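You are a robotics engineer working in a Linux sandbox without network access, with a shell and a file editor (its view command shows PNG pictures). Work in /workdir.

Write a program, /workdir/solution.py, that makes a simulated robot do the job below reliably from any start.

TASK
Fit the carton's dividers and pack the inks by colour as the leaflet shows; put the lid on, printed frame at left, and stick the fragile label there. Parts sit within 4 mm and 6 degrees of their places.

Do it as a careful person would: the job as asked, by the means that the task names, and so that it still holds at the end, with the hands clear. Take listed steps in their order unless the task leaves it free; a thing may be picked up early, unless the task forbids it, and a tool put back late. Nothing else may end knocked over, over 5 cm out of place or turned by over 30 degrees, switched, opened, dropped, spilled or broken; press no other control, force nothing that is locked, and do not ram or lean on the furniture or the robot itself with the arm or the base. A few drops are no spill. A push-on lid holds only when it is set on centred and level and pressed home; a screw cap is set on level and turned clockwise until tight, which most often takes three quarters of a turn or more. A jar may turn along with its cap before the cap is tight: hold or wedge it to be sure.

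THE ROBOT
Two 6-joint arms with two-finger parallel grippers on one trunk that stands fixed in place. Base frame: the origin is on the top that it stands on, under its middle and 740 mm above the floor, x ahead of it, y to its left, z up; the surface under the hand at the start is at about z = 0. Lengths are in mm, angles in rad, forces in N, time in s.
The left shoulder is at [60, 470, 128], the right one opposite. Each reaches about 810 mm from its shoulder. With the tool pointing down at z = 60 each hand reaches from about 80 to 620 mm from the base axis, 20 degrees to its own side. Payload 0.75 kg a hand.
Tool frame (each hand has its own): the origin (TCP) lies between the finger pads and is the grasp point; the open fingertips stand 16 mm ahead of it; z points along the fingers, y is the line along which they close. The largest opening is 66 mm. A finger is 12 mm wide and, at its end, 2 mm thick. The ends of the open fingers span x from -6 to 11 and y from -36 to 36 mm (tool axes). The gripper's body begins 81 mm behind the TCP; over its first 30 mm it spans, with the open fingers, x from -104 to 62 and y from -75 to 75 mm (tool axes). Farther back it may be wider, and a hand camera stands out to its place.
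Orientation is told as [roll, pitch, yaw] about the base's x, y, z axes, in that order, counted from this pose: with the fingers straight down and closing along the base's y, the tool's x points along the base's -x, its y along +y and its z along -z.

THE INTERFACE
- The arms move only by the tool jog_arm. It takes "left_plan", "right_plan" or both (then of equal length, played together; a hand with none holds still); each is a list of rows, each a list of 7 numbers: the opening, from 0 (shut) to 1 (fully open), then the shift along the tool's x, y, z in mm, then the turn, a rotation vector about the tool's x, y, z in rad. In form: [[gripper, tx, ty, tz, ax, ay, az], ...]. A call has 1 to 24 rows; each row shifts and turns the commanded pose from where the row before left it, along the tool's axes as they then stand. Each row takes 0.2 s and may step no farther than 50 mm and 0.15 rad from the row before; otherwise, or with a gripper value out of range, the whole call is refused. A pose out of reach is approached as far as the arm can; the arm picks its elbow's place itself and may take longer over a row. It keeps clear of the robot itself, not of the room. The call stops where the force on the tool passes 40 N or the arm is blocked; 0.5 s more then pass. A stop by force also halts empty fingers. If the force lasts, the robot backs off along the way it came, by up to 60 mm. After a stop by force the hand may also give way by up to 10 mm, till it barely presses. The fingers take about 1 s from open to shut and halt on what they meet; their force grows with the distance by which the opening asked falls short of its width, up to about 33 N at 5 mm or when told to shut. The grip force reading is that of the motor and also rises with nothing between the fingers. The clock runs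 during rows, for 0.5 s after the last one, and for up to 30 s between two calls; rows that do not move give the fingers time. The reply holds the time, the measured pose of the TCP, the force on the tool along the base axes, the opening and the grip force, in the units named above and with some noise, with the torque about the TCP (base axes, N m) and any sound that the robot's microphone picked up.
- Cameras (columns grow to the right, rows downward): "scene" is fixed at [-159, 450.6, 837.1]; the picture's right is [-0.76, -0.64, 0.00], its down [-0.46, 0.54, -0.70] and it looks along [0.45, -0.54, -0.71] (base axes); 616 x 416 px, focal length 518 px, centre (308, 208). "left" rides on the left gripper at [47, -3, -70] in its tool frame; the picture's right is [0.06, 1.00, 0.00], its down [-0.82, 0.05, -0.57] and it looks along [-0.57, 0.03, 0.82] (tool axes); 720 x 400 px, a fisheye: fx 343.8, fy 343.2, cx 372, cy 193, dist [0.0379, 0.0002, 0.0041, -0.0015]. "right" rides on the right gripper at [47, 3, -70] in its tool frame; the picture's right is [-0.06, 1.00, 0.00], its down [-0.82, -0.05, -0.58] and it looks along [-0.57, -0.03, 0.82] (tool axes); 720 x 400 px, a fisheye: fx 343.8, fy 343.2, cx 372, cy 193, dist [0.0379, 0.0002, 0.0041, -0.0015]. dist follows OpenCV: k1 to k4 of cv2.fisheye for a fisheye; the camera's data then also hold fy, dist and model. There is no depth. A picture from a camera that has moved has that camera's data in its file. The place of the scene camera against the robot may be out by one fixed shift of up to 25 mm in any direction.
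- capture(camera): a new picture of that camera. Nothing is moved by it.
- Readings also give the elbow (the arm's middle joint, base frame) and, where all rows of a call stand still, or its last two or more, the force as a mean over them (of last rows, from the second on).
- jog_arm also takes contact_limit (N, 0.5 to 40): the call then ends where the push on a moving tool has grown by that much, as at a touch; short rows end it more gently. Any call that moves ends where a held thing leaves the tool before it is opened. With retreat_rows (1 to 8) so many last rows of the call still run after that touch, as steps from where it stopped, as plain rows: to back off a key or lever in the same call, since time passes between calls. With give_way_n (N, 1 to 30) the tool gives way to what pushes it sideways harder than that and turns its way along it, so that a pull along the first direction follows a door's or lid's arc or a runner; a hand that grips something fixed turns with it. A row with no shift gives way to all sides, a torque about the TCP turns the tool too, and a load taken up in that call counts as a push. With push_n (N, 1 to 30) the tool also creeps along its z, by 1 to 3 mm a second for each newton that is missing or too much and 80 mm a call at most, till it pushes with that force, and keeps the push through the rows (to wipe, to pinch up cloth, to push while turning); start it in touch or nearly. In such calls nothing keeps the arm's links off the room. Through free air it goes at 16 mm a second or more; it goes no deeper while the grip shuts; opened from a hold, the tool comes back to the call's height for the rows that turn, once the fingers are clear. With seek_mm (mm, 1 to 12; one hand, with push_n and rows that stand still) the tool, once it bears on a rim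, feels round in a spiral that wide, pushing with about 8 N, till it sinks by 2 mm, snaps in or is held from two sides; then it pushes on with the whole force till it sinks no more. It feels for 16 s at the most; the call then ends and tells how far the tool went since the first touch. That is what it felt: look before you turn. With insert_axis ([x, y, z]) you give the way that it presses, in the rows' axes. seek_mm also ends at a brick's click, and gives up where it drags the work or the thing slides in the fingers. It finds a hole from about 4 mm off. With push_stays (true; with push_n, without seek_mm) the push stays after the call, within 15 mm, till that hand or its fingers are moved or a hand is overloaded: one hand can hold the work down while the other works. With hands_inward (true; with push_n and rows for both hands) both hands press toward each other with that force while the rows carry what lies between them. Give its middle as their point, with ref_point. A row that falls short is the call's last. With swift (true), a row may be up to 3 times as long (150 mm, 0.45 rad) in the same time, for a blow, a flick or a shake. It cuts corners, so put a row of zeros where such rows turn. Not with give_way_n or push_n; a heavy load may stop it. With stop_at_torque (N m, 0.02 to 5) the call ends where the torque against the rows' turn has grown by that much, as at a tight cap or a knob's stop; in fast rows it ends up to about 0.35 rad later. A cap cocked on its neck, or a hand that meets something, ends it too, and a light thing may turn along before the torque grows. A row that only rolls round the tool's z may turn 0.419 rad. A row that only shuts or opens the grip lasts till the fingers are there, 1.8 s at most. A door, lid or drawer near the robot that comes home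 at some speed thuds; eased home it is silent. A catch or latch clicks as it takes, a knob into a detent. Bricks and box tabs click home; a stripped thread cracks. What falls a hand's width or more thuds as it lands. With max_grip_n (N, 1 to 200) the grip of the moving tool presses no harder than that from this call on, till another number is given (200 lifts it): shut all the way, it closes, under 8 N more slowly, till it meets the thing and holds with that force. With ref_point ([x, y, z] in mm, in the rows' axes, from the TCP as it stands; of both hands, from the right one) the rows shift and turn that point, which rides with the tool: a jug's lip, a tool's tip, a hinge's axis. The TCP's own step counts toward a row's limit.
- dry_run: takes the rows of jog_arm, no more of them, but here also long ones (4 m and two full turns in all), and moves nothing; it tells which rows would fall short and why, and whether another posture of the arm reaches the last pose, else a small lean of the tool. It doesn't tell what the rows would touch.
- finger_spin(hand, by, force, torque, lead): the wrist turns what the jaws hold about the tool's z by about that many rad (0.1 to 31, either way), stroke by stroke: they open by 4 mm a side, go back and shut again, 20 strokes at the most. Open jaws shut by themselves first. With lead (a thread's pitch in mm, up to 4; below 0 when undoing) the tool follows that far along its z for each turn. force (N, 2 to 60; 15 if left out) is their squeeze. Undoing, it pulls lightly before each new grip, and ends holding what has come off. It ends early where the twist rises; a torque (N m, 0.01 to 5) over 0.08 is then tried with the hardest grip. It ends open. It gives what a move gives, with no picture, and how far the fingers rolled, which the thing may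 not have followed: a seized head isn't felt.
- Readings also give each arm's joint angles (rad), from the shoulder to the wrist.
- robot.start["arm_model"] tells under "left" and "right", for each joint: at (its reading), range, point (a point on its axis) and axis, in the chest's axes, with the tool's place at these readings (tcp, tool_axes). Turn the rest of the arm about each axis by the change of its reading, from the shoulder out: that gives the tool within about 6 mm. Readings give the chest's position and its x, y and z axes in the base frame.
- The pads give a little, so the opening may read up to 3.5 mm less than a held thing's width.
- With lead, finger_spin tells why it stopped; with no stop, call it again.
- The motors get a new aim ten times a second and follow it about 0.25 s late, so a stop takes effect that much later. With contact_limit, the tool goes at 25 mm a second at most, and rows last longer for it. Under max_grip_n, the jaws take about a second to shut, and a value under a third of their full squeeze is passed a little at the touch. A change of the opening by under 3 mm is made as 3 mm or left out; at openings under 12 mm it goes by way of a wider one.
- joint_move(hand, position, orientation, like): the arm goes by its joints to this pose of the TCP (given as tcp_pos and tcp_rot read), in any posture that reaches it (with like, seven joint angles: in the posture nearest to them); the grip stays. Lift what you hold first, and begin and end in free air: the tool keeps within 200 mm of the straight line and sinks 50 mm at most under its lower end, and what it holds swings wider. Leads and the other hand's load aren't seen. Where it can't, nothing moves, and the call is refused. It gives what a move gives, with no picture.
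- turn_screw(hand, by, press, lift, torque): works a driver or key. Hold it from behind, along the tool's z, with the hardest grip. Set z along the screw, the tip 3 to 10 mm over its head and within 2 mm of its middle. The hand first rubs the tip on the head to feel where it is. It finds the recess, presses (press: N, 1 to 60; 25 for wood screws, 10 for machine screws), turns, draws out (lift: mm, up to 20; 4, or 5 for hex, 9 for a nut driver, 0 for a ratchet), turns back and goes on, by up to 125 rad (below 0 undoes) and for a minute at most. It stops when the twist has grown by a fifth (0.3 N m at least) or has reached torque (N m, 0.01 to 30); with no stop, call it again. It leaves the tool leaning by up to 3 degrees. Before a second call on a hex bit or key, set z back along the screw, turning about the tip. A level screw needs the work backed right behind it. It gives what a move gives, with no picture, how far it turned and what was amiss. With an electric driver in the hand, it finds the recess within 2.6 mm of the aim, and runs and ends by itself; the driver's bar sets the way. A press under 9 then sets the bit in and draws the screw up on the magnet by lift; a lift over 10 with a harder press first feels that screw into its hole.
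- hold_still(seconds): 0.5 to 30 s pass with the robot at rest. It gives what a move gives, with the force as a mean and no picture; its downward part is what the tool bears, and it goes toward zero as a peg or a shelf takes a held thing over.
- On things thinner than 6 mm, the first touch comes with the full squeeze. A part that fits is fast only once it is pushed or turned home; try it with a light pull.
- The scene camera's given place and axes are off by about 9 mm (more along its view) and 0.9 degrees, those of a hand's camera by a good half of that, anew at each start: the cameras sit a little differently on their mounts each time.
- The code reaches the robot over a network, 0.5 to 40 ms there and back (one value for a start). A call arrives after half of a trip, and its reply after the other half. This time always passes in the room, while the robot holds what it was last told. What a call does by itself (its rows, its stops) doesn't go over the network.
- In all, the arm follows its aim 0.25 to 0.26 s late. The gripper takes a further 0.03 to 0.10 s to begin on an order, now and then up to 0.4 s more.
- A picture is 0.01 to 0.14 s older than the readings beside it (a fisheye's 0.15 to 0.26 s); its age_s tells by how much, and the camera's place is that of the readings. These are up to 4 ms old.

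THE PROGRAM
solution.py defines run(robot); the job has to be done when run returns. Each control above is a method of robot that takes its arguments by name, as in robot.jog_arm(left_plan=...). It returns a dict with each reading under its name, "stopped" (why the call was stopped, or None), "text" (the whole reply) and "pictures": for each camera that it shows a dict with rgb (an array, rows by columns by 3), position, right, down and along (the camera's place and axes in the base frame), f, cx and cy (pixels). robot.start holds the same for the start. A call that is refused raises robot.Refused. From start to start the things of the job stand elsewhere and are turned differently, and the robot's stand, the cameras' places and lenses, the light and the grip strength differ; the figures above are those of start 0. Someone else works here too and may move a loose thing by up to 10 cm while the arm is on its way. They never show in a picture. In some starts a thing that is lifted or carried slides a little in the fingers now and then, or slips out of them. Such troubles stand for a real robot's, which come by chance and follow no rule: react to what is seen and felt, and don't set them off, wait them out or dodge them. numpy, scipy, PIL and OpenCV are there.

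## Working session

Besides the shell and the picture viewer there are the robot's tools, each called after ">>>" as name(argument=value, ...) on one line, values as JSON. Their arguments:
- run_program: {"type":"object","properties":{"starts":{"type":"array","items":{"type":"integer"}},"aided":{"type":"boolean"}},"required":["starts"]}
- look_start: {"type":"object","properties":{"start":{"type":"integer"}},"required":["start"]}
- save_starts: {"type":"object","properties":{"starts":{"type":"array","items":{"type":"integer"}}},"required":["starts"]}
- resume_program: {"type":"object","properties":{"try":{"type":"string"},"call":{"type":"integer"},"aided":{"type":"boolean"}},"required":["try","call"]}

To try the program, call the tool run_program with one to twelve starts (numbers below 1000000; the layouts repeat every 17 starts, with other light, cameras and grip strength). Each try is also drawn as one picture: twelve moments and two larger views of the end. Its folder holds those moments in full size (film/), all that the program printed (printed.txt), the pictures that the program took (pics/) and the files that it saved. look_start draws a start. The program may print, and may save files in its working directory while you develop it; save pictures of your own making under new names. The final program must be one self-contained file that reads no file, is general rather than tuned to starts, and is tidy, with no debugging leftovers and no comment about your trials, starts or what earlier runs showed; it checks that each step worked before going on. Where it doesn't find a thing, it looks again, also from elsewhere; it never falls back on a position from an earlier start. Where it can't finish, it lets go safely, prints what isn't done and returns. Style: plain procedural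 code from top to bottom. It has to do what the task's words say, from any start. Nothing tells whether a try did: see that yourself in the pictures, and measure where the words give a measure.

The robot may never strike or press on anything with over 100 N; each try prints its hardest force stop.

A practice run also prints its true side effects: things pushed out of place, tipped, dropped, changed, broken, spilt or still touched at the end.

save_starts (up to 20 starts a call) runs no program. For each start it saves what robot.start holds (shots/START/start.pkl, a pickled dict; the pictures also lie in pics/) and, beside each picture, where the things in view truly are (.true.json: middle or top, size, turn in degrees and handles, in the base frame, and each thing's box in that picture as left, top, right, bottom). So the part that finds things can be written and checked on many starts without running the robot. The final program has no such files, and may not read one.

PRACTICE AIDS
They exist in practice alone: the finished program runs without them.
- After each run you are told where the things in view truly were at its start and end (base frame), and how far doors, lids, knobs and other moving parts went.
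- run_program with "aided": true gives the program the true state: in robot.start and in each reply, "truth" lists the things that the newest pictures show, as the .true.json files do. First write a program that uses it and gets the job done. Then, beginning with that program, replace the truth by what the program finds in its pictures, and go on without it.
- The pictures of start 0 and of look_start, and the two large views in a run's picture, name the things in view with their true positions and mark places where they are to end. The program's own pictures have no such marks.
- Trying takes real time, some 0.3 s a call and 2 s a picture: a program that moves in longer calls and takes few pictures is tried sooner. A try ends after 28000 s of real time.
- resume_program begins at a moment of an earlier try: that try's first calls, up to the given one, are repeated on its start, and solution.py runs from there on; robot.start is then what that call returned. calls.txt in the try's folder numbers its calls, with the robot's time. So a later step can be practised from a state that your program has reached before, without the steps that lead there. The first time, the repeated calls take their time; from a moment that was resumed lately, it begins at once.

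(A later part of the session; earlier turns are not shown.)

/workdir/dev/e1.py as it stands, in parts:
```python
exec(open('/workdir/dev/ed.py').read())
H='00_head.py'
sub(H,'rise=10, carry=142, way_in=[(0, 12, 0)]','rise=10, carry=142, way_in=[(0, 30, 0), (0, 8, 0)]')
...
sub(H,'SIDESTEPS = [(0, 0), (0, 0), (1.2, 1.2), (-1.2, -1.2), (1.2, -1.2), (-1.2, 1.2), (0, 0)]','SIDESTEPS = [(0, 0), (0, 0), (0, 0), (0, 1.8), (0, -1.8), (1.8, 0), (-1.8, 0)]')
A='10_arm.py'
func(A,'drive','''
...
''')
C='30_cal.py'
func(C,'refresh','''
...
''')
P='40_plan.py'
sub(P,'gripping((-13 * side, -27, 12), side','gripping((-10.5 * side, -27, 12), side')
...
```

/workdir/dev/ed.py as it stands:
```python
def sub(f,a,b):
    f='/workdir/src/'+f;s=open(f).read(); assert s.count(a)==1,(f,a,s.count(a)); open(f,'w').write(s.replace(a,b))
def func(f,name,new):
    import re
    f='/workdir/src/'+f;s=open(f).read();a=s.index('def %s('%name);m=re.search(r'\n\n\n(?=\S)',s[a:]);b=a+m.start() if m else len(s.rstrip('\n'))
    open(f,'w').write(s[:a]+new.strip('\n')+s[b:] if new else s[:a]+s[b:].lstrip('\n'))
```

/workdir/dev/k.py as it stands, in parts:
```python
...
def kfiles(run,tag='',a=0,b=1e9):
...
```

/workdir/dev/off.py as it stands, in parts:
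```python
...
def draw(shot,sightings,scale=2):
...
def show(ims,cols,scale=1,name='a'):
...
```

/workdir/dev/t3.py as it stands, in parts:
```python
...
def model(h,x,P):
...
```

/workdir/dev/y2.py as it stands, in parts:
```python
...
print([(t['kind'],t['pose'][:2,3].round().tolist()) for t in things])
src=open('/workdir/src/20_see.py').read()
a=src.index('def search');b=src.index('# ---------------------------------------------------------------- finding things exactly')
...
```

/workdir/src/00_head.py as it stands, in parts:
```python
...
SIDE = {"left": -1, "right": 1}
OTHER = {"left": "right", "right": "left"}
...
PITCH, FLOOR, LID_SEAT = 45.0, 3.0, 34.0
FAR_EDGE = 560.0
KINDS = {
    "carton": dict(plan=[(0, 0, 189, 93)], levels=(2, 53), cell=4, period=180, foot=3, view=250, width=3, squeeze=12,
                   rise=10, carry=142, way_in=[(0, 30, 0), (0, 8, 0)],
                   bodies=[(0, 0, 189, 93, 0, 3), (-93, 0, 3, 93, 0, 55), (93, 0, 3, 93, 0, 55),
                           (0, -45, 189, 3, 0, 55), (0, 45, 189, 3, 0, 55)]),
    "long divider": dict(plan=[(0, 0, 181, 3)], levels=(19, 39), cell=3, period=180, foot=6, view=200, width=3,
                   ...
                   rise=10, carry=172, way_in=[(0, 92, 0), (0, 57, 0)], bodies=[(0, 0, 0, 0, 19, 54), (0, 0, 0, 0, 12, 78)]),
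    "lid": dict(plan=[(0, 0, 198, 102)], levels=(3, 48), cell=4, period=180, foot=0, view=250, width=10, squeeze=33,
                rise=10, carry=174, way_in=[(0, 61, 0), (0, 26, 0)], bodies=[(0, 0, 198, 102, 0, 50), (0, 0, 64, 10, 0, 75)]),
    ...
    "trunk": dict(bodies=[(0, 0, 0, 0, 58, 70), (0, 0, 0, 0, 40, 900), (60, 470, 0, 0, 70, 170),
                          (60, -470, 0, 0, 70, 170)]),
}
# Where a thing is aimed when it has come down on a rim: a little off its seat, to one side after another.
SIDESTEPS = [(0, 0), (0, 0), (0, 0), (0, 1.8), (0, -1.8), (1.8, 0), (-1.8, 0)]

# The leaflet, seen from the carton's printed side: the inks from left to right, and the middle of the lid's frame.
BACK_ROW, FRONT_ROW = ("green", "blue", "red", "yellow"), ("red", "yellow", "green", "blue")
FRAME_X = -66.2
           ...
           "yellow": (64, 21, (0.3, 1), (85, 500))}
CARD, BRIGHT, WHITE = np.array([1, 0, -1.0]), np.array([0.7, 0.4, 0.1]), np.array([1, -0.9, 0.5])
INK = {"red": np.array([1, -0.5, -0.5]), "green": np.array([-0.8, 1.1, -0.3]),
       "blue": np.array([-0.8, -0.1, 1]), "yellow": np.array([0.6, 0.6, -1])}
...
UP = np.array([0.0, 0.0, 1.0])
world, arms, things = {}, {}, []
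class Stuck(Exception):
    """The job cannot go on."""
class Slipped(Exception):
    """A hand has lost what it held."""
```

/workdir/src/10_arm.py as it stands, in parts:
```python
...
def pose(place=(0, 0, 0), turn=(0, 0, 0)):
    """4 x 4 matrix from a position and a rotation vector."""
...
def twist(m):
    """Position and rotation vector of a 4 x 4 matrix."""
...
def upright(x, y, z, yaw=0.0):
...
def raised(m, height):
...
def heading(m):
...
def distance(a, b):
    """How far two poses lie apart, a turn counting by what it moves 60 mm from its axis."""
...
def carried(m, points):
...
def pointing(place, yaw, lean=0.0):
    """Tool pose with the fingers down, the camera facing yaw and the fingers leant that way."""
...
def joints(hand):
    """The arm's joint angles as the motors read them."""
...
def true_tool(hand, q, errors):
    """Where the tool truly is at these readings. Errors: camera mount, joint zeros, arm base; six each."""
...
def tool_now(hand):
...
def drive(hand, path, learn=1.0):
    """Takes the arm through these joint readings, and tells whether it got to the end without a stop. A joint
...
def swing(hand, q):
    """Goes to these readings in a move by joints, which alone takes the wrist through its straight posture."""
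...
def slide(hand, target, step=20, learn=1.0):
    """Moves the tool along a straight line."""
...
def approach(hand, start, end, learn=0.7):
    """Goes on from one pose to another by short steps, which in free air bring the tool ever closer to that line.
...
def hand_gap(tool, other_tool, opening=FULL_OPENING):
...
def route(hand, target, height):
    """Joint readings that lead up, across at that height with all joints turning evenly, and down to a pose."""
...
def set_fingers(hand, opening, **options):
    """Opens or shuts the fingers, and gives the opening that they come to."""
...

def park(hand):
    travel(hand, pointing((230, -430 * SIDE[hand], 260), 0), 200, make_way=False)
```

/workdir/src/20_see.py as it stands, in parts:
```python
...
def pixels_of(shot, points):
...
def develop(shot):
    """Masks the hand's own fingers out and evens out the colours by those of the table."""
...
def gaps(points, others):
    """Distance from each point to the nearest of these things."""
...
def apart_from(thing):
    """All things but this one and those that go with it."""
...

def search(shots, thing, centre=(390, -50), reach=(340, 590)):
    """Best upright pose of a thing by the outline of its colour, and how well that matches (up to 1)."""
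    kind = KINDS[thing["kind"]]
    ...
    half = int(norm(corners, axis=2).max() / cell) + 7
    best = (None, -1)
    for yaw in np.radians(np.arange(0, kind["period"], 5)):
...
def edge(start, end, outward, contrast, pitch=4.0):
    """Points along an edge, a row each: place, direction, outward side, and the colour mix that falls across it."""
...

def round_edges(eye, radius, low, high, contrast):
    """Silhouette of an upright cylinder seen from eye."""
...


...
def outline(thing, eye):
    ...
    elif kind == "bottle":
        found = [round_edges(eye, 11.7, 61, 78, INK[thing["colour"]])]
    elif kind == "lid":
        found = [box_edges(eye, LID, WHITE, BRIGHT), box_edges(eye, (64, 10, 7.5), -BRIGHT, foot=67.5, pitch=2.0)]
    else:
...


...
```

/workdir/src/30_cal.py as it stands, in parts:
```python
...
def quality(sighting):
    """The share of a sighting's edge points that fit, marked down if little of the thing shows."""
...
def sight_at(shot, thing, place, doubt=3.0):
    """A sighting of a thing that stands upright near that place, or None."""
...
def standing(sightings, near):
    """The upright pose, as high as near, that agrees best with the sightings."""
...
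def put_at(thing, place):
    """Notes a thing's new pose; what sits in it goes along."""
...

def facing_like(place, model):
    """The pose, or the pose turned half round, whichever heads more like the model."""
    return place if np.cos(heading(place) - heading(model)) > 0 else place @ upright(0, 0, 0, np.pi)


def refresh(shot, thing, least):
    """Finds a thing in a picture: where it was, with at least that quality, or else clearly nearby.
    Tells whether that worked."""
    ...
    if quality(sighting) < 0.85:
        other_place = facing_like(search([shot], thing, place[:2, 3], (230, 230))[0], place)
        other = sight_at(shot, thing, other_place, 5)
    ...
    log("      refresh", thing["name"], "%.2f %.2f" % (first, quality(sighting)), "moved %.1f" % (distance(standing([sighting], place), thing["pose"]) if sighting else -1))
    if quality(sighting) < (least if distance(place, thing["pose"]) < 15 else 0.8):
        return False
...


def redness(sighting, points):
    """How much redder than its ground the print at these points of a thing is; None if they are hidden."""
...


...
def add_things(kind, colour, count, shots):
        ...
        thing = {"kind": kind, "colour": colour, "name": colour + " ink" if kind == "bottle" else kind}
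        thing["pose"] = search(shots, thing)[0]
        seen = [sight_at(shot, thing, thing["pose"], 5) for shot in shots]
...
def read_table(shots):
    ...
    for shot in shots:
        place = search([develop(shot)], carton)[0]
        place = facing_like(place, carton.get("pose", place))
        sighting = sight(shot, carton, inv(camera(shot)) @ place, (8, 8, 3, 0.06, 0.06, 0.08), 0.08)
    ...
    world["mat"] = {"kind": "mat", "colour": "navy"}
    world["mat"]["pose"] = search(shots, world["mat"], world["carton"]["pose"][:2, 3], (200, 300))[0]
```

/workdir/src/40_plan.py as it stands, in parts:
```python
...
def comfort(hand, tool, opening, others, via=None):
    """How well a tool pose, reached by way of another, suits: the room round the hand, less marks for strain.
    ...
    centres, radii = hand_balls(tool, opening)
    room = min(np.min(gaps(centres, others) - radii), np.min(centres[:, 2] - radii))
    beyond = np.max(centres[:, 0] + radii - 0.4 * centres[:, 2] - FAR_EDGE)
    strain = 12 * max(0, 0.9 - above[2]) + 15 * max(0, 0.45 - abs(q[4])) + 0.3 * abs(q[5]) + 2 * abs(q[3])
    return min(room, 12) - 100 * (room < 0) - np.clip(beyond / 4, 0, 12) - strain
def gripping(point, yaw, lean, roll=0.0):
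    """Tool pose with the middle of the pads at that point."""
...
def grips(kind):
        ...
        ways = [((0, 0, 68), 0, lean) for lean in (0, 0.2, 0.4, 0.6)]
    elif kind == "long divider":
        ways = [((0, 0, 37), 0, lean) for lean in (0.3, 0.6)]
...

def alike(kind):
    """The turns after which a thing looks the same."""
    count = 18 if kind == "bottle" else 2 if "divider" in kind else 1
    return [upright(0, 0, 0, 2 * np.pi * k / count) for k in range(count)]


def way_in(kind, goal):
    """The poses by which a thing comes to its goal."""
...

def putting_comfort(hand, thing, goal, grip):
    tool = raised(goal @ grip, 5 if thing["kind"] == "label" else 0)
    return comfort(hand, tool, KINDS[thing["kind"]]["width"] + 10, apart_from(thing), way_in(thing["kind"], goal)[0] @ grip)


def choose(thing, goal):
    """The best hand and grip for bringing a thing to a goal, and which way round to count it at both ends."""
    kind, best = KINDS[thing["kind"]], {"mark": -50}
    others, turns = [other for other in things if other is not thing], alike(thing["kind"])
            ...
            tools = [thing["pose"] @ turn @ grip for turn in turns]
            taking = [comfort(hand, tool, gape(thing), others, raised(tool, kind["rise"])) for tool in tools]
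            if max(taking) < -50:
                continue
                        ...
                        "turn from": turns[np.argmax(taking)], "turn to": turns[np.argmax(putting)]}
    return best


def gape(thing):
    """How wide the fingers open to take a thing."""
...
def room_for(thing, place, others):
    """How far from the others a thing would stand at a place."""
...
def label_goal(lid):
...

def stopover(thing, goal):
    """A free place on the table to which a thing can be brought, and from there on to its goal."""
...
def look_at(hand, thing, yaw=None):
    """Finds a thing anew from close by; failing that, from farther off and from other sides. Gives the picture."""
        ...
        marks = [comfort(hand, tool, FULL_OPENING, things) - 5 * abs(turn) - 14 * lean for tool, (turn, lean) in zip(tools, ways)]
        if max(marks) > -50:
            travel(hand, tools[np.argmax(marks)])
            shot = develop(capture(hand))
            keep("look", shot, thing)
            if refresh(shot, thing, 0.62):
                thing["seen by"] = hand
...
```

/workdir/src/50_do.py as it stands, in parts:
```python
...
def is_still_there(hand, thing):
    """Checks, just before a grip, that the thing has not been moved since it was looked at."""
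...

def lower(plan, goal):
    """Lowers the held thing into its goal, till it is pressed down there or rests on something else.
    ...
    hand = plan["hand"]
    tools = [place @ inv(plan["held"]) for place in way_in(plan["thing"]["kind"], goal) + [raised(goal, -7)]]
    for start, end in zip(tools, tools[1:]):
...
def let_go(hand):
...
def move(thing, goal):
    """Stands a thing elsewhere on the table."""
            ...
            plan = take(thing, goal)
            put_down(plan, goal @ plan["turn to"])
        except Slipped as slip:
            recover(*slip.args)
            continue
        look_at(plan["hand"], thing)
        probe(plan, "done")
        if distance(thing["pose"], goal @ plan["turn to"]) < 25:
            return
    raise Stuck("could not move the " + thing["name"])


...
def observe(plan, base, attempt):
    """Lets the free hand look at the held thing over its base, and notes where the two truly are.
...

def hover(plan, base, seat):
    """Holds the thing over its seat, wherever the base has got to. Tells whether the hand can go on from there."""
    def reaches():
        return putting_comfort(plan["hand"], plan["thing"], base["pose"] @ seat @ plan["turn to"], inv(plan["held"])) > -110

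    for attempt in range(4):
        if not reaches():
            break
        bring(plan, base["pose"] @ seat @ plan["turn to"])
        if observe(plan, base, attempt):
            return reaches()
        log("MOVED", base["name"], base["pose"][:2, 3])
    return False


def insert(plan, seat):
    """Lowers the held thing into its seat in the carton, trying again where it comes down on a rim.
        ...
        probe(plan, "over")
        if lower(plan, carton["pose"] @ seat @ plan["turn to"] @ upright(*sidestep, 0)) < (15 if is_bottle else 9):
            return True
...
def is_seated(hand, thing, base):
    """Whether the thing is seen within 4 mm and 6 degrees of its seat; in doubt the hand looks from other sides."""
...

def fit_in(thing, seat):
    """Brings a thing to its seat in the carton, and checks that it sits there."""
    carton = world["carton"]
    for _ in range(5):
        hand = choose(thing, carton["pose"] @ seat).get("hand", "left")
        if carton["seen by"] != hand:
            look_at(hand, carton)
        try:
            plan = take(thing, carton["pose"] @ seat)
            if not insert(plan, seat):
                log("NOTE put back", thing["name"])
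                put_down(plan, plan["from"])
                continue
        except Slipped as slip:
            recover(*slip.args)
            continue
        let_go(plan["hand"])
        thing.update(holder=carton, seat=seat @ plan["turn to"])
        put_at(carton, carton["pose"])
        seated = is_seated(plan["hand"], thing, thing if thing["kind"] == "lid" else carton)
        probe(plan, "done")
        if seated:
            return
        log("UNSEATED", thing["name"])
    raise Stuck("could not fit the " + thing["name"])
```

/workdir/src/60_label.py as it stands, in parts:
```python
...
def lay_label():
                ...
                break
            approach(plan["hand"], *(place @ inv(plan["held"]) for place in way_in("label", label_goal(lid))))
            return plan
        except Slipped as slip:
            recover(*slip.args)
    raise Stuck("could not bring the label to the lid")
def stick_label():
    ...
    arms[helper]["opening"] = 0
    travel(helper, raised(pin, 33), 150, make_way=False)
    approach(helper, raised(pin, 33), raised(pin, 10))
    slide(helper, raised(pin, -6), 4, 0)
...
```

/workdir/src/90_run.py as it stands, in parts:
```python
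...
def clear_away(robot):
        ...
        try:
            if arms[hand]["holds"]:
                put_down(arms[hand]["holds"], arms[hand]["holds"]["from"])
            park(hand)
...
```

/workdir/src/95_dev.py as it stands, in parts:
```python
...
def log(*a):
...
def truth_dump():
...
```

View /workdir/view/a.png

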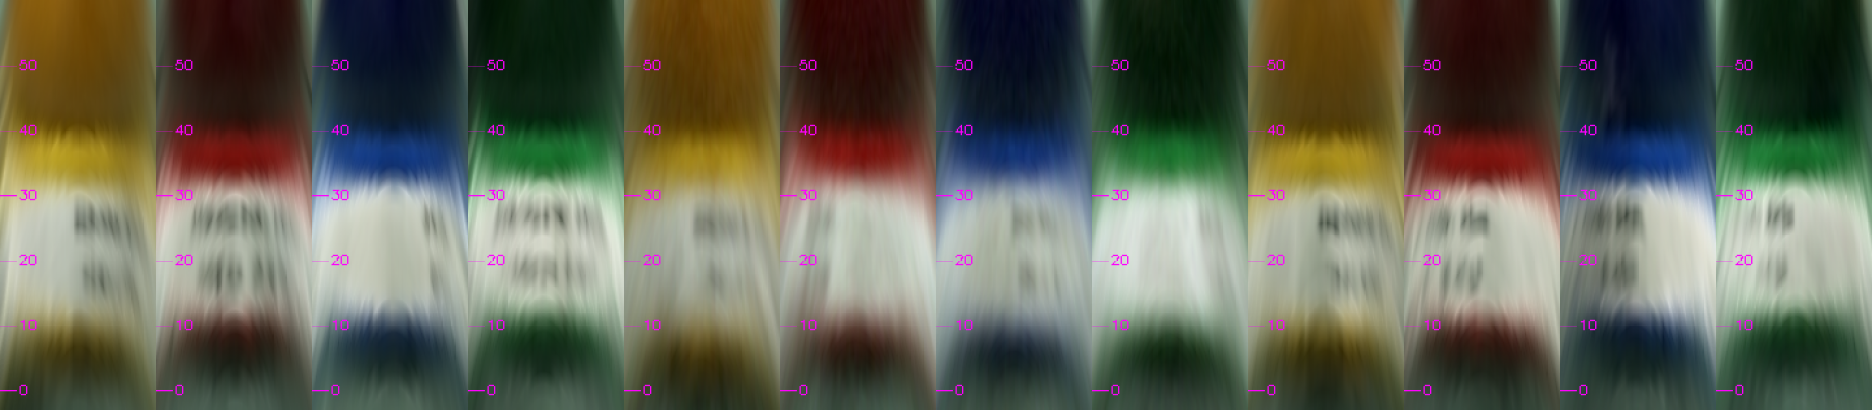

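```bash
cd /workdir && cat > dev/e2.py <<'E'
exec(open('/workdir/dev/ed.py').read())
H='00_head.py'
sub(H,'''    "lid": dict(plan''','''    "fallen bottle": dict(plan=[(30.5, 0, 14, 16), (-3, 0, 5, 26)], levels=(29,), cell=2, period=360, foot=0, view=200,
                          width=23.5, squeeze=33, rise=20, carry=172, way_in=SET_DOWN, bodies=[(0, 0, 44, 0, 19, 38)]),
    "lid": dict(plan''')
sub(H,'way_in=[(0, 30, 0), (0, 8, 0)]','way_in=SET_DOWN')
sub(H,'''FAR_EDGE = 560.0
''','''FAR_EDGE = 560.0
SET_DOWN = [(0, 48, 0), (0, 14, 0)]
''')
sub(H,'''                          (60, -470, 0, 0, 70, 170)]),
}
''','''                          (60, -470, 0, 0, 70, 170)]),
    "guard": dict(bodies=[(60, 470, 0, 0, 120, 100), (60, -470, 0, 0, 120, 100)]),
}
# The zones round its shoulders that the robot keeps its hands out of, and the pose of a bottle on its side.
GUARD = {"kind": "guard", "pose": np.eye(4)}
ON_ITS_SIDE = np.array([[0, 0, 1, -39], [0, 1, 0, 0], [-1, 0, 0, 19], [0, 0, 0, 1.0]])
''')
A='10_arm.py'
func(A,'travel','''
def take_route(hand, path):
    stretched = [k for k, q in enumerate(path[:-1]) if abs(q[4]) < 0.15]
    if stretched:
        drive(hand, path[:stretched[0]])
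        path = path[stretched[-1] + 1:]
        swing(hand, path[0])
    drive(hand, path + path[-1:])


def park(hand):
    take_route(hand, route(hand, pointing((230, -430 * SIDE[hand], 260), 0), 200))


def travel(hand, target, height=140, make_way=True):
    """Takes the tool to a pose by way of that height, and tells whether it got there. If the other hand is in
    the way, that one makes way, or else this one goes round by its resting place."""
    for again in (False, True):
        tools = [true_tool(hand, q, arms[hand]["errors"]) for q in route(hand, target, height)]
        if again or min(hand_gap(tool, tool_now(OTHER[hand])) for tool in tools) < (30 if make_way else 10):
            park(OTHER[hand] if make_way else hand)
        take_route(hand, route(hand, target, height))
        if distance(tool_now(hand), target) < 25:
            return True
        log("NOTE short of target", hand, twist(inv(target) @ tool_now(hand)), joints(hand), world["reply"]["text"].split("\\n")[-2:])
    return False
''')
s=open('/workdir/src/'+A).read();a=s.rindex('def park(hand)');open('/workdir/src/'+A,'w').write(s[:a].rstrip('\n')+'\n')
S='20_see.py'
func(S,'round_edges','''
def arc(radius, height, angles, outward, contrast):
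    """Edge points on a level circle; outward gives the side away from the thing as shares of radius and height."""
    out = np.c_[np.cos(angles), np.sin(angles), 0 * angles]
    return np.c_[out * radius + UP * height, np.cross(UP, out), out * outward[0] + UP * outward[1], np.tile(contrast, (len(out), 1))]


def bottle_edges(eye, ink, fallen):
    """The silhouette of a bottle's cap; of one that lies, also that of its glass and the rims of its white band."""
    def sides(radius, low, high, contrast):
        grazing = np.arccos(min(1, radius / np.hypot(*eye[:2])))
        return [edge(spot[:3], spot[:3] + UP * (high - low), spot[6:9], contrast, 2.5)
                for spot in arc(radius, low, toward + np.array([grazing, -grazing]), (1, 0), contrast)]

    toward = np.arctan2(eye[1], eye[0])
    if not fallen:
        return sides(11.7, 61, 78, ink) + [arc(11.7, 78, toward + np.linspace(1.45, 2 * np.pi - 1.45, 18), (1, 0), ink + 0.3 * BRIGHT)]
    near = toward + np.linspace(-0.9, 0.9, 10)
    return (sides(11.7, 61, 78, ink) + sides(19, 0, 10, GLASS) + sides(19, 33, 46, GLASS)
            + [arc(19, 32, near, (0, 1), (1 - ink) / 2), arc(19, 12.5, near, (0, -1), (1 - ink) / 2), arc(11.7, 61, near, (0, -1), BRIGHT)])
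''')
sub(S,'''        found = [round_edges(eye, 11.7, 61, 78, INK[thing["colour"]])]
''','''        found = bottle_edges(eye, INK[thing["colour"]], False)
    elif kind == "fallen bottle":
        edges = np.vstack(bottle_edges(carried(inv(ON_ITS_SIDE), eye), INK[thing["colour"]], True))
        found = [np.c_[carried(ON_ITS_SIDE, edges[:, :3]), edges[:, 3:9] @ block_diag(*[ON_ITS_SIDE[:3, :3].T] * 2), edges[:, 9:]]]
''')
sub(H,'''CARD, BRIGHT, WHITE = np.array([1, 0, -1.0]), np.array([0.7, 0.4, 0.1]), np.array([1, -0.9, 0.5])''','''CARD, BRIGHT, WHITE, GLASS = np.array([[1, 0, -1], [0.7, 0.4, 0.1], [1, -0.9, 0.5], [0, -0.6, -0.6]])''')
E
python3 dev/e2.py; cat > dev/y11.py <<'E'
exec(open('/workdir/dev/k.py').read())
ims=[]
for d in kfiles('024_start19','look',526):
    s=d['shot'];t=d['thing'];t['kind']='fallen bottle';t0=time.time()
    P,m=search([s],t,t['pose'][:2,3],(230,230));g=sight_at(s,t,P,5);Q=standing([g],P)
    print(P[:2,3],np.degrees(heading(P)),'%.2f q %.2f'%(m,quality(g)),Q[:2,3],np.degrees(heading(Q)),time.time()-t0)
    im=draw(s,[g],3);u,v=(np.array([720,400])-pixels_of(s,Q[None,:3,3])[0]).astype(int)*3
    ims.append(np.pad(im,((300,300),(300,300),(0,0)))[v+300-200:v+300+200,u+300-230:u+300+230].copy())
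show(ims,5,.8)
E
python3 dev/y11.py
```

```text
[ 520.32 -392.95] 75.0 0.89 q 0.73 [ 521.25 -393.84] 70.38166037864008 0.3054320812225342
[ 520.32 -392.95] 75.0 0.90 q 0.77 [ 520.96 -393.88] 70.5934783764556 0.3066084384918213
[ 522.32 -390.95] 70.0 0.83 q 0.77 [ 521.04 -394.17] 70.19480538521019 0.3074929714202881
[ 516.32 -392.95] 65.0 0.88 q 0.85 [ 519.73 -393.29] 69.01096113074753 0.27463674545288086
[ 520.32 -390.95] 70.0 0.87 q 0.77 [ 520.13 -393.68] 69.3678888664005 0.26337361335754395
```

View /workdir/view/a.png

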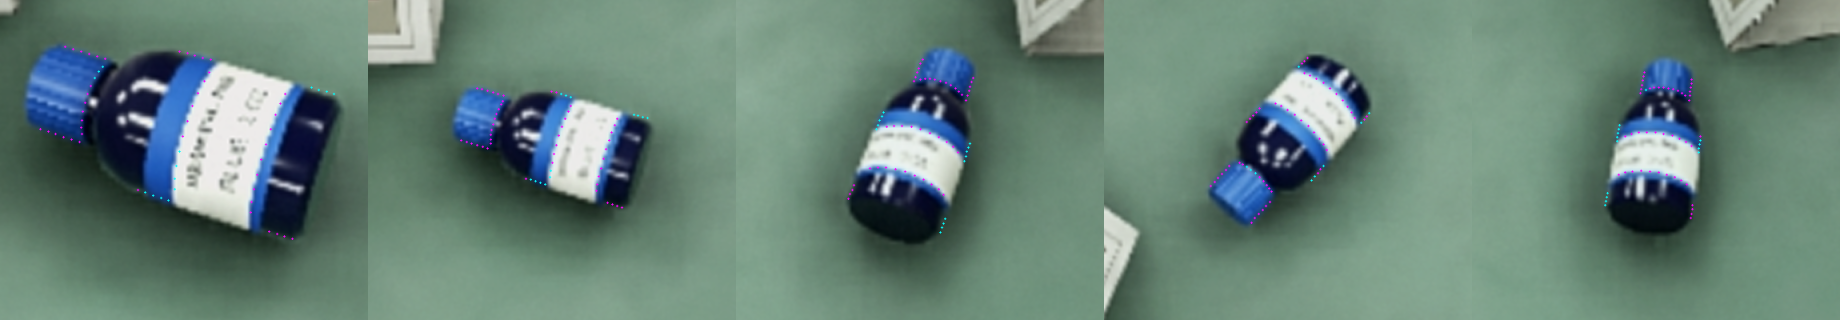

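```bash
cd /workdir && cat > dev/e3.py <<'E'
exec(open('/workdir/dev/ed.py').read())
S='20_see.py'
sub(S,'sides(19, 0, 10, GLASS) + sides(19, 33, 46, GLASS)','sides(18.3, 1, 10, GLASS) + sides(18.3, 32, 40, ink)')
sub(S,'''def search(shots, thing, centre=(390, -50), reach=(340, 590)):
    """Best upright pose of a thing by the outline of its colour, and how well that matches (up to 1)."""''','''def facing_like(place, model):
    """The pose, or the pose turned half round, whichever heads more like the model."""
    return place if np.cos(heading(place) - heading(model)) > 0 else place @ upright(0, 0, 0, np.pi)


def search(shots, thing, centre=(390, -50), reach=(340, 590)):
    """The best upright pose of a thing by the outline of its colour."""''')
sub(S,'''    return best

''','''    return facing_like(best[0], thing["pose"]) if "pose" in thing and kind["period"] == 180 else best[0]

''')
sub(S,'best = (None, -1)','best = (None, -9)')
C='30_cal.py'
func(C,'facing_like','')
sub(C,'facing_like(search([shot], thing, place[:2, 3], (230, 230))[0], place)','search([shot], thing, place[:2, 3], (230, 230))')
sub(C,'search(shots, thing)[0]','search(shots, thing)')
sub(C,'''search([develop(shot)], carton)[0]
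        place = facing_like(place, carton.get("pose", place))''','search([develop(shot)], carton)')
sub(C,'(200, 300))[0]','(200, 300))')
sub(C,'''def redness(''','''def has_tipped(shot, thing):
    """Looks for a bottle in its other posture, fallen or standing, and tells whether it is found so."""
    kind = thing["kind"]
    if "bottle" in kind:
        thing["kind"] = "fallen bottle" if kind == "bottle" else "bottle"
        if not refresh(shot, thing, 0.75):
            thing["kind"] = kind
    return thing["kind"] != kind


def redness(''')
sub(C,'< 15 else 0.8)','< 15 else 0.75)')
P='40_plan.py'
sub(P,'gaps(centres, others) - radii','gaps(centres, others + [GUARD]) - radii')
sub(P,'strain = 12 * max(0, 0.9','strain = 30 * max(0, 0.9')
sub(P,'''    elif kind == "long divider":''','''    elif kind == "fallen bottle":
        return [(gripping((29, 0, 19), yaw, lean * way),) * 2 + (10 * abs(lean - 0.7),)
                for yaw, way in ((0, -1), (np.pi, 1)) for lean in (-0.4, 0, 0.25, 0.5, 0.75)]
    elif kind == "long divider":''')
func(P,'alike','''
def alike(kind):
    """The turns after which a thing looks the same."""
    count = 18 if "bottle" in kind else 2 if "divider" in kind else 1
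    frame = ON_ITS_SIDE if kind == "fallen bottle" else np.eye(4)
    return [frame @ upright(0, 0, 0, 2 * np.pi * k / count) @ inv(frame) for k in range(count)]
''')
func(P,'way_in','''
def way_in(way, goal):
    """The poses by which a thing comes to its goal."""
    return [raised(goal @ pose((x, 0, 0), (0, -tilt, 0)), z) for x, z, tilt in way]
''')
func(P,'putting_comfort','''
def putting_comfort(hand, thing, goal, grip):
    kind, tool = KINDS[thing["kind"]], raised(goal @ grip, 5 if thing["kind"] == "label" else 0)
    return comfort(hand, tool, kind["width"] + 10, apart_from(thing), way_in(kind["way_in"], goal)[0] @ grip)
''')
sub(P,'''    """The best hand and grip for bringing a thing to a goal, and which way round to count it at both ends."""''','''    """The best hand and grip for bringing a thing to a goal, and which way round to count it at both ends.
    Grips like those that have failed on it are marked down."""''')
sub(P,'''raised(tool, kind["rise"])) for tool in tools]''','''raised(tool, kind["rise"]))
                      - 6 * sum(distance(tool, failed) < 25 for failed in thing.get("failed", [])) for tool in tools]''')
func(P,'stopover','''
def free_places(thing, room):
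    """The poses on the table in which a thing would have that much room all round, the nearest first."""
    others = apart_from(thing) + [world["mat"], GUARD]
    places = [upright(x, y, 0, yaw) for x in range(140, 441, 30) for y in range(-460, 221, 30) for yaw in np.arange(8) * np.pi / 4]
    return sorted((place for place in places if room_for(thing, place, others) > room), key=lambda place: distance(place, thing["pose"]))


def stopover(thing, goal):
    """A free place on the table to which a thing can be brought, and from there on to its goal."""
    best = (-50, None)
    for place in free_places(thing, 12):
        start, thing["pose"] = thing["pose"], place
        onward = choose(thing, goal)["mark"]
        thing["pose"] = start
        if onward > best[0]:
            best = max(best, (min(onward, choose(thing, place)["mark"]), place), key=lambda pair: pair[0])
        if best[0] > 8:
            break
    if best[1] is None:
        raise Stuck("no grip reaches the " + thing["name"])
    return best[1]
''')
sub(P,'''        if max(marks) > -50:
            travel(hand, tools[np.argmax(marks)])
''','''        if max(marks) > -50 and travel(hand, tools[np.argmax(marks)]):
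''')
sub(P,'if refresh(shot, thing, 0.62):','if refresh(shot, thing, 0.62) or has_tipped(shot, thing):')
D='50_do.py'
func(D,'take','''
def close_on(plan):
    """Brings the open fingers round the thing and shuts them. Tells whether they hold it."""
    hand, thing, kind = plan["hand"], plan["thing"], KINDS[plan["thing"]["kind"]]
    target = thing["pose"] @ plan["turn from"] @ plan["grip"]
    ready, arms[hand]["opening"] = target @ pose((0, 0, -33)), gape(thing)
    if not (travel(hand, ready, kind["carry"] if thing["kind"] == "label" else 130) and is_still_there(hand, thing)):
        return False
    approach(hand, ready, target)
    miss = twist(inv(target) @ tool_now(hand))
    if np.all(np.abs(miss[:3]) < (4, 5, 5)):
        width = set_fingers(hand, 0, max_grip_n=kind["squeeze"])
        log("take", thing["name"], hand, "mark %.0f lean %.1f" % (plan["mark"], np.arccos(-plan["grip"][2, 2])), width, miss[:3])
        if 0.4 * kind["width"] - 0.3 < width < kind["width"] + 2.5:
            plan.update(held=inv(plan["putting grip"] @ pose((miss[0], 0, miss[2]), (0, miss[4], 0))), width=width)
            return True
        set_fingers(hand, gape(thing))
    log("NOTE miss", miss)
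    slide(hand, ready)
    return False


def take(thing, goal):
    """Grips a thing so that it can be brought to a goal, and lifts it. Gives the plan, with the thing's pose
    in the tool frame."""
    kind = thing["kind"]
    for _ in range(8):
        plan, before = choose(thing, goal), thing["pose"]
        if "hand" in plan:
            target = before @ plan["turn from"] @ plan["grip"]
            look_at(plan["hand"], thing, SIDE[plan["hand"]] * 1.2 if kind == "label" else heading(target) + np.pi)
        else:
            move(thing, stopover(thing, goal))
        if thing["kind"] != kind:
            raise Slipped(thing["seen by"])
        if "hand" not in plan or distance(thing["pose"], before) > 10:
            log("MOVED", thing["name"], before[:2, 3], thing["pose"][:2, 3])
        elif close_on(plan):
            plan["from"], arms[plan["hand"]]["holds"] = thing["pose"], plan
            thing.pop("holder", None)
            slide(plan["hand"], raised(tool_now(plan["hand"]), KINDS[kind]["rise"]), 8)
            return plan
        else:
            log("RETAKE", thing["name"])
            thing.setdefault("failed", []).append(target)
    raise Stuck("could not grip the " + thing["name"])
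''')
func(D,'bring','''
def bring(plan, way, goal):
    """Carries the held thing to where its way into a goal begins. Tells whether it got there."""
    return travel(plan["hand"], way_in(way, goal)[0] @ inv(plan["held"]), KINDS[plan["thing"]["kind"]]["carry"])
''')
sub(D,'def lower(plan, goal):','def lower(plan, way, goal):')
sub(D,'way_in(plan["thing"]["kind"], goal) + [raised','way_in(way, goal) + [raised')
func(D,'put_down','''
def put_down(plan, place, turn):
    """Stands the held thing at a place outside the carton, and lets go of it."""
    for sidestep in SIDESTEPS[2:]:
        goal = pose((*sidestep, 0)) @ place @ turn
        if not bring(plan, SET_DOWN, goal):
            raise Stuck("could not put the " + plan["thing"]["name"] + " down")
        if lower(plan, SET_DOWN, goal) < 10:
            break
    let_go(plan["hand"])
    put_at(plan["thing"], place)
''')
func(D,'recover','''
def recover(hand, thing):
    """Finds a thing that has slipped out of a hand or fallen over."""
    plan, arms[hand]["holds"] = arms[hand]["holds"], None
    log("SLIPPED", thing["name"], plan and ((tool_now(hand) @ plan["held"])[:3, 3], plan["from"][:3, 3]))
    if plan and thing["kind"] != "label":
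        lost_at = tool_now(hand) @ plan["held"]
        put_at(thing, upright(*lost_at[:2, 3], KINDS[thing["kind"]]["foot"], heading(lost_at)))
        truth_dump()
    look_at(hand, thing)
''')
sub(D,'''            put_down(plan, goal @ plan["turn to"])
        except Slipped as slip:
            recover(*slip.args)
            continue
        look_at(plan["hand"], thing)
        probe(plan, "done")
        if distance(thing["pose"], goal @ plan["turn to"]) < 25:
            return
    raise Stuck("could not move the " + thing["name"])
''','''            put_down(plan, goal, plan["turn to"])
        except Slipped as slip:
            recover(slip.args[0], thing)
            continue
        look_at(plan["hand"], thing)
        probe(plan, "done")
        if norm((thing["pose"] - goal)[:2, 3]) < 30:
            return
    raise Stuck("could not move the " + thing["name"])


def stand_up(bottle):
    """Stands a fallen bottle on its foot again, at the nearest place that has room for a leaning hand."""
    place = (free_places(bottle, 40) or free_places(bottle, 10) or [bottle["pose"]])[0]
    plan = take(bottle, place @ inv(ON_ITS_SIDE))
    put_down(plan, place @ inv(ON_ITS_SIDE), plan["turn to"])
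    bottle.update(kind="bottle", pose=place)
''')
func(D,'hover','''
def hover(plan, base, seat):
    """Holds the thing over its seat, wherever the base has got to. Tells whether the hand can go on from there."""
    def reaches():
        return putting_comfort(plan["hand"], plan["thing"], base["pose"] @ seat @ plan["turn to"], inv(plan["held"])) > -125

    for attempt in range(4):
        if not (reaches() and bring(plan, KINDS[plan["thing"]["kind"]]["way_in"], base["pose"] @ seat @ plan["turn to"])):
            break
        if observe(plan, base, attempt):
            return reaches()
        log("MOVED", base["name"], base["pose"][:2, 3])
    return False
''')
sub(D,'''        if lower(plan, carton["pose"] @ seat @ plan["turn to"] @ upright(*sidestep, 0)) < (15''','''        goal = pose((*sidestep, 0)) @ carton["pose"] @ seat @ plan["turn to"]
        if lower(plan, KINDS[plan["thing"]["kind"]]["way_in"], goal) < (15''')
func(D,'fit_in','''
def fit_in(thing, seat):
    """Brings a thing to its seat in the carton, and checks that it sits there."""
    carton = world["carton"]
    for _ in range(7):
        try:
            if thing["kind"] == "fallen bottle":
                stand_up(thing)
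            hand = choose(thing, carton["pose"] @ seat).get("hand", "left")
            if carton["seen by"] != hand:
                look_at(hand, carton)
            plan = take(thing, carton["pose"] @ seat)
            if not insert(plan, seat):
                log("NOTE put back", thing["name"])
                put_down(plan, plan["from"], plan["turn from"])
                continue
        except Slipped as slip:
            recover(slip.args[0], thing)
            continue
        let_go(plan["hand"])
        thing.update(holder=carton, seat=seat @ plan["turn to"])
        put_at(carton, carton["pose"])
        seated = is_seated(plan["hand"], thing, thing if thing["kind"] == "lid" else carton)
        probe(plan, "done")
        if seated:
            return
        log("UNSEATED", thing["name"])
    raise Stuck("could not fit the " + thing["name"])
''')
L='60_label.py'
sub(L,'way_in("label", label_goal(lid))','way_in(KINDS["label"]["way_in"], label_goal(lid))')
sub(L,'recover(*slip.args)','recover(slip.args[0], label)')
sub(L,'''    travel(helper, raised(pin, 33), 150, make_way=False)
''','''    if not travel(helper, raised(pin, 33), 150, make_way=False):
        raise Stuck("could not pin the label")
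''')
R='90_run.py'
sub(R,'''            if arms[hand]["holds"]:
                put_down(arms[hand]["holds"], arms[hand]["holds"]["from"])''','''            plan = arms[hand]["holds"]
            if plan:
                put_down(plan, plan["from"], plan["turn from"])''')
E
python3 dev/e3.py; sh dev/build.sh; sed -i 's/(230,230));g=/(230,230)),0;g=/' dev/y11.py; python3 dev/y11.py;  timeout 500 python3 dev/u6.py 2>&1 | tail -17
```

```text
1446 solution.py
[ 520.32 -392.95] 75.0 0.00 q 0.76 [ 521.12 -393.75] 69.60324764926236 0.27008938789367676
[ 520.32 -392.95] 75.0 0.00 q 0.98 [ 520.53 -393.77] 70.07880834336473 0.2900552749633789
[ 522.32 -390.95] 70.0 0.00 q 0.91 [ 520.79 -394.03] 69.70695190371059 0.261183500289917
[ 516.32 -392.95] 65.0 0.00 q 0.96 [ 520.01 -393.35] 69.15999311197777 0.27211928367614746
[ 520.32 -390.95] 70.0 0.00 q 0.94 [ 520.37 -393.79] 69.77540488533201 0.27849578857421875
0 [265.  55.] 3s l23/0.0 l17/0.3 l16/0.0 l16/0.0 l18/0.0 | rrrlrrrr r15/0.6 | l14/0.3 r5/1.4 az 2.59
1 [280. -15.] 3s r23/0.0 l17/0.3 l2/0.3 l16/0.0 l18/0.0 | rrrrrrrr r18/0.4 | l21/0.3 l2/1.4 az 1.05
2 [265. -35.] 3s r24/0.0 l17/0.3 r-5/0.6 l12/0.0 l18/0.0 | rrrrrrrr r20/0.2 | l16/0.3 r6/1.4 az 2.59
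3 [265. -15.] 3s r24/0.0 l17/0.3 l3/0.3 l16/0.0 l18/0.0 | rrrlrlrr l20/0.2 | l18/0.3 r5/1.4 az 2.59
4 [265. -25.] 3s r24/0.0 l17/0.3 l-0/0.3 l15/0.0 l18/0.0 | rrrlrlrr r21/0.2 | l21/0.3 l3/1.4 az 0.30
5 [ 265. -115.] 3s r24/0.0 l17/0.3 r-5/0.6 r0/0.3 r8/0.3 | rrrrrrrr r23/0.0 | NONE l11/0.0 [440. 200.] 2s l17/0.5 l2/1.4 az 0.30
6 [265.  55.] 3s l24/0.0 l17/0.3 l16/0.0 l16/0.0 l18/0.0 | rllrrrrl r14/0.6 | l24/0.0 r3/1.4 az 2.59
7 [260. -25.] 3s l23/0.0 l17/0.3 l-0/0.3 l16/0.0 l18/0.0 | rrrrrrrr r19/0.2 | l21/0.3 l2/1.4 az 0.30
8 [280. -15.] 3s r24/0.0 l17/0.3 l2/0.3 l16/0.0 l18/0.0 | rrrrrrrr r18/0.4 | l21/0.3 l-2/1.4 az 0.30
9 [265. -15.] 3s r23/0.0 l17/0.3 l3/0.3 l16/0.0 l18/0.0 | rrrrrrrr r17/0.4 | l19/0.3 l7/1.4 az 0.55
10 [265. -15.] 3s r24/0.0 l17/0.3 l3/0.3 l16/0.0 l18/0.0 | rrrrrrrr r18/0.4 | l21/0.3 l-1/1.4 az 0.30
11 [265.  35.] 3s r23/0.0 l17/0.3 l16/0.0 l16/0.0 l18/0.0 | rrrrrrrr r15/0.6 | l23/0.0 r5/1.4 az 2.59
12 [265. -25.] 3s r24/0.0 l17/0.3 l-0/0.3 l15/0.0 l18/0.0 | rrrrrrrr r19/0.2 | l11/0.0 l8/1.4 az 0.55
13 [265. -35.] 3s r23/0.0 l17/0.3 r-5/0.6 l12/0.0 l18/0.0 | rrrNSrrrr NONE | NONE l19/0.3 [440. 200.] 2s l15/0.0 r5/1.4 az 2.59
14 [265.  75.] 3s l23/0.0 l16/0.3 l16/0.0 l16/0.0 l18/0.0 | rrlrrlrl r13/0.6 | l23/0.0 r3/1.4 az 2.59
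15 [265.  55.] 4s l23/0.0 l17/0.3 l16/0.0 l16/0.0 l18/0.0 | rrrlrrll r18/0.4 | l24/0.0 r3/1.4 az 2.59
16 [245.  35.] 3s l23/0.0 l17/0.3 l16/0.0 l16/0.0 l18/0.0 | rrrrrrrl r16/0.4 | l24/0.0 r5/1.4 az 2.59
```

```bash
cd /workdir && wc -l src/*.py && ls dev runs | head -100
```

```text
  107 src/00_head.py
  267 src/10_arm.py
  269 src/20_see.py
  192 src/30_cal.py
  173 src/40_plan.py
  254 src/50_do.py
   64 src/60_label.py
   70 src/90_run.py
   50 src/95_dev.py
 1446 total
dev:
__pycache__
base.py
build.sh
cal9.pkl
chk.py
crop.py
e1.py
e2.py
e3.py
ed.py
fing.pkl
fits.pkl
fk0.py
k.py
mont.py
off.py
overview.py
rec.py
sum.py
t1.py
t2.py
t3.py
t4.py
t5.py
t6.py
t7.py
t8.py
t9.py
u1.py
u2.py
u3.py
u4.py
u5.py
u6.py
vis.py
w1.py
x1.py
x10.py
x2.py
x3.py
x4.py
x5.py
x8.py
x9.py
xb.py
y1.py
y10.py
y11.py
y2.py
y3.py
y4.py
y5.py
y6.py
y7.py
y8.py
y9.py

runs:
002_start1
003_start0
004_start0
005_start0
006_start0
006_start6
006_start7
007_start6
008_start0
008_start6
009_start1
009_start13
009_start16
009_start2
009_start3
009_start4
009_start5
009_start7
010_start0
010_start1
010_start3
011_start0
011_start1
011_start2
011_start3
011_start4
011_start6
012_start1
012_start2
012_start4
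013_start4
014_start4
015_start4
016_start4
017_start5
017_start7
018_start17
018_start18
018_start19
018_start20
018_start21
```

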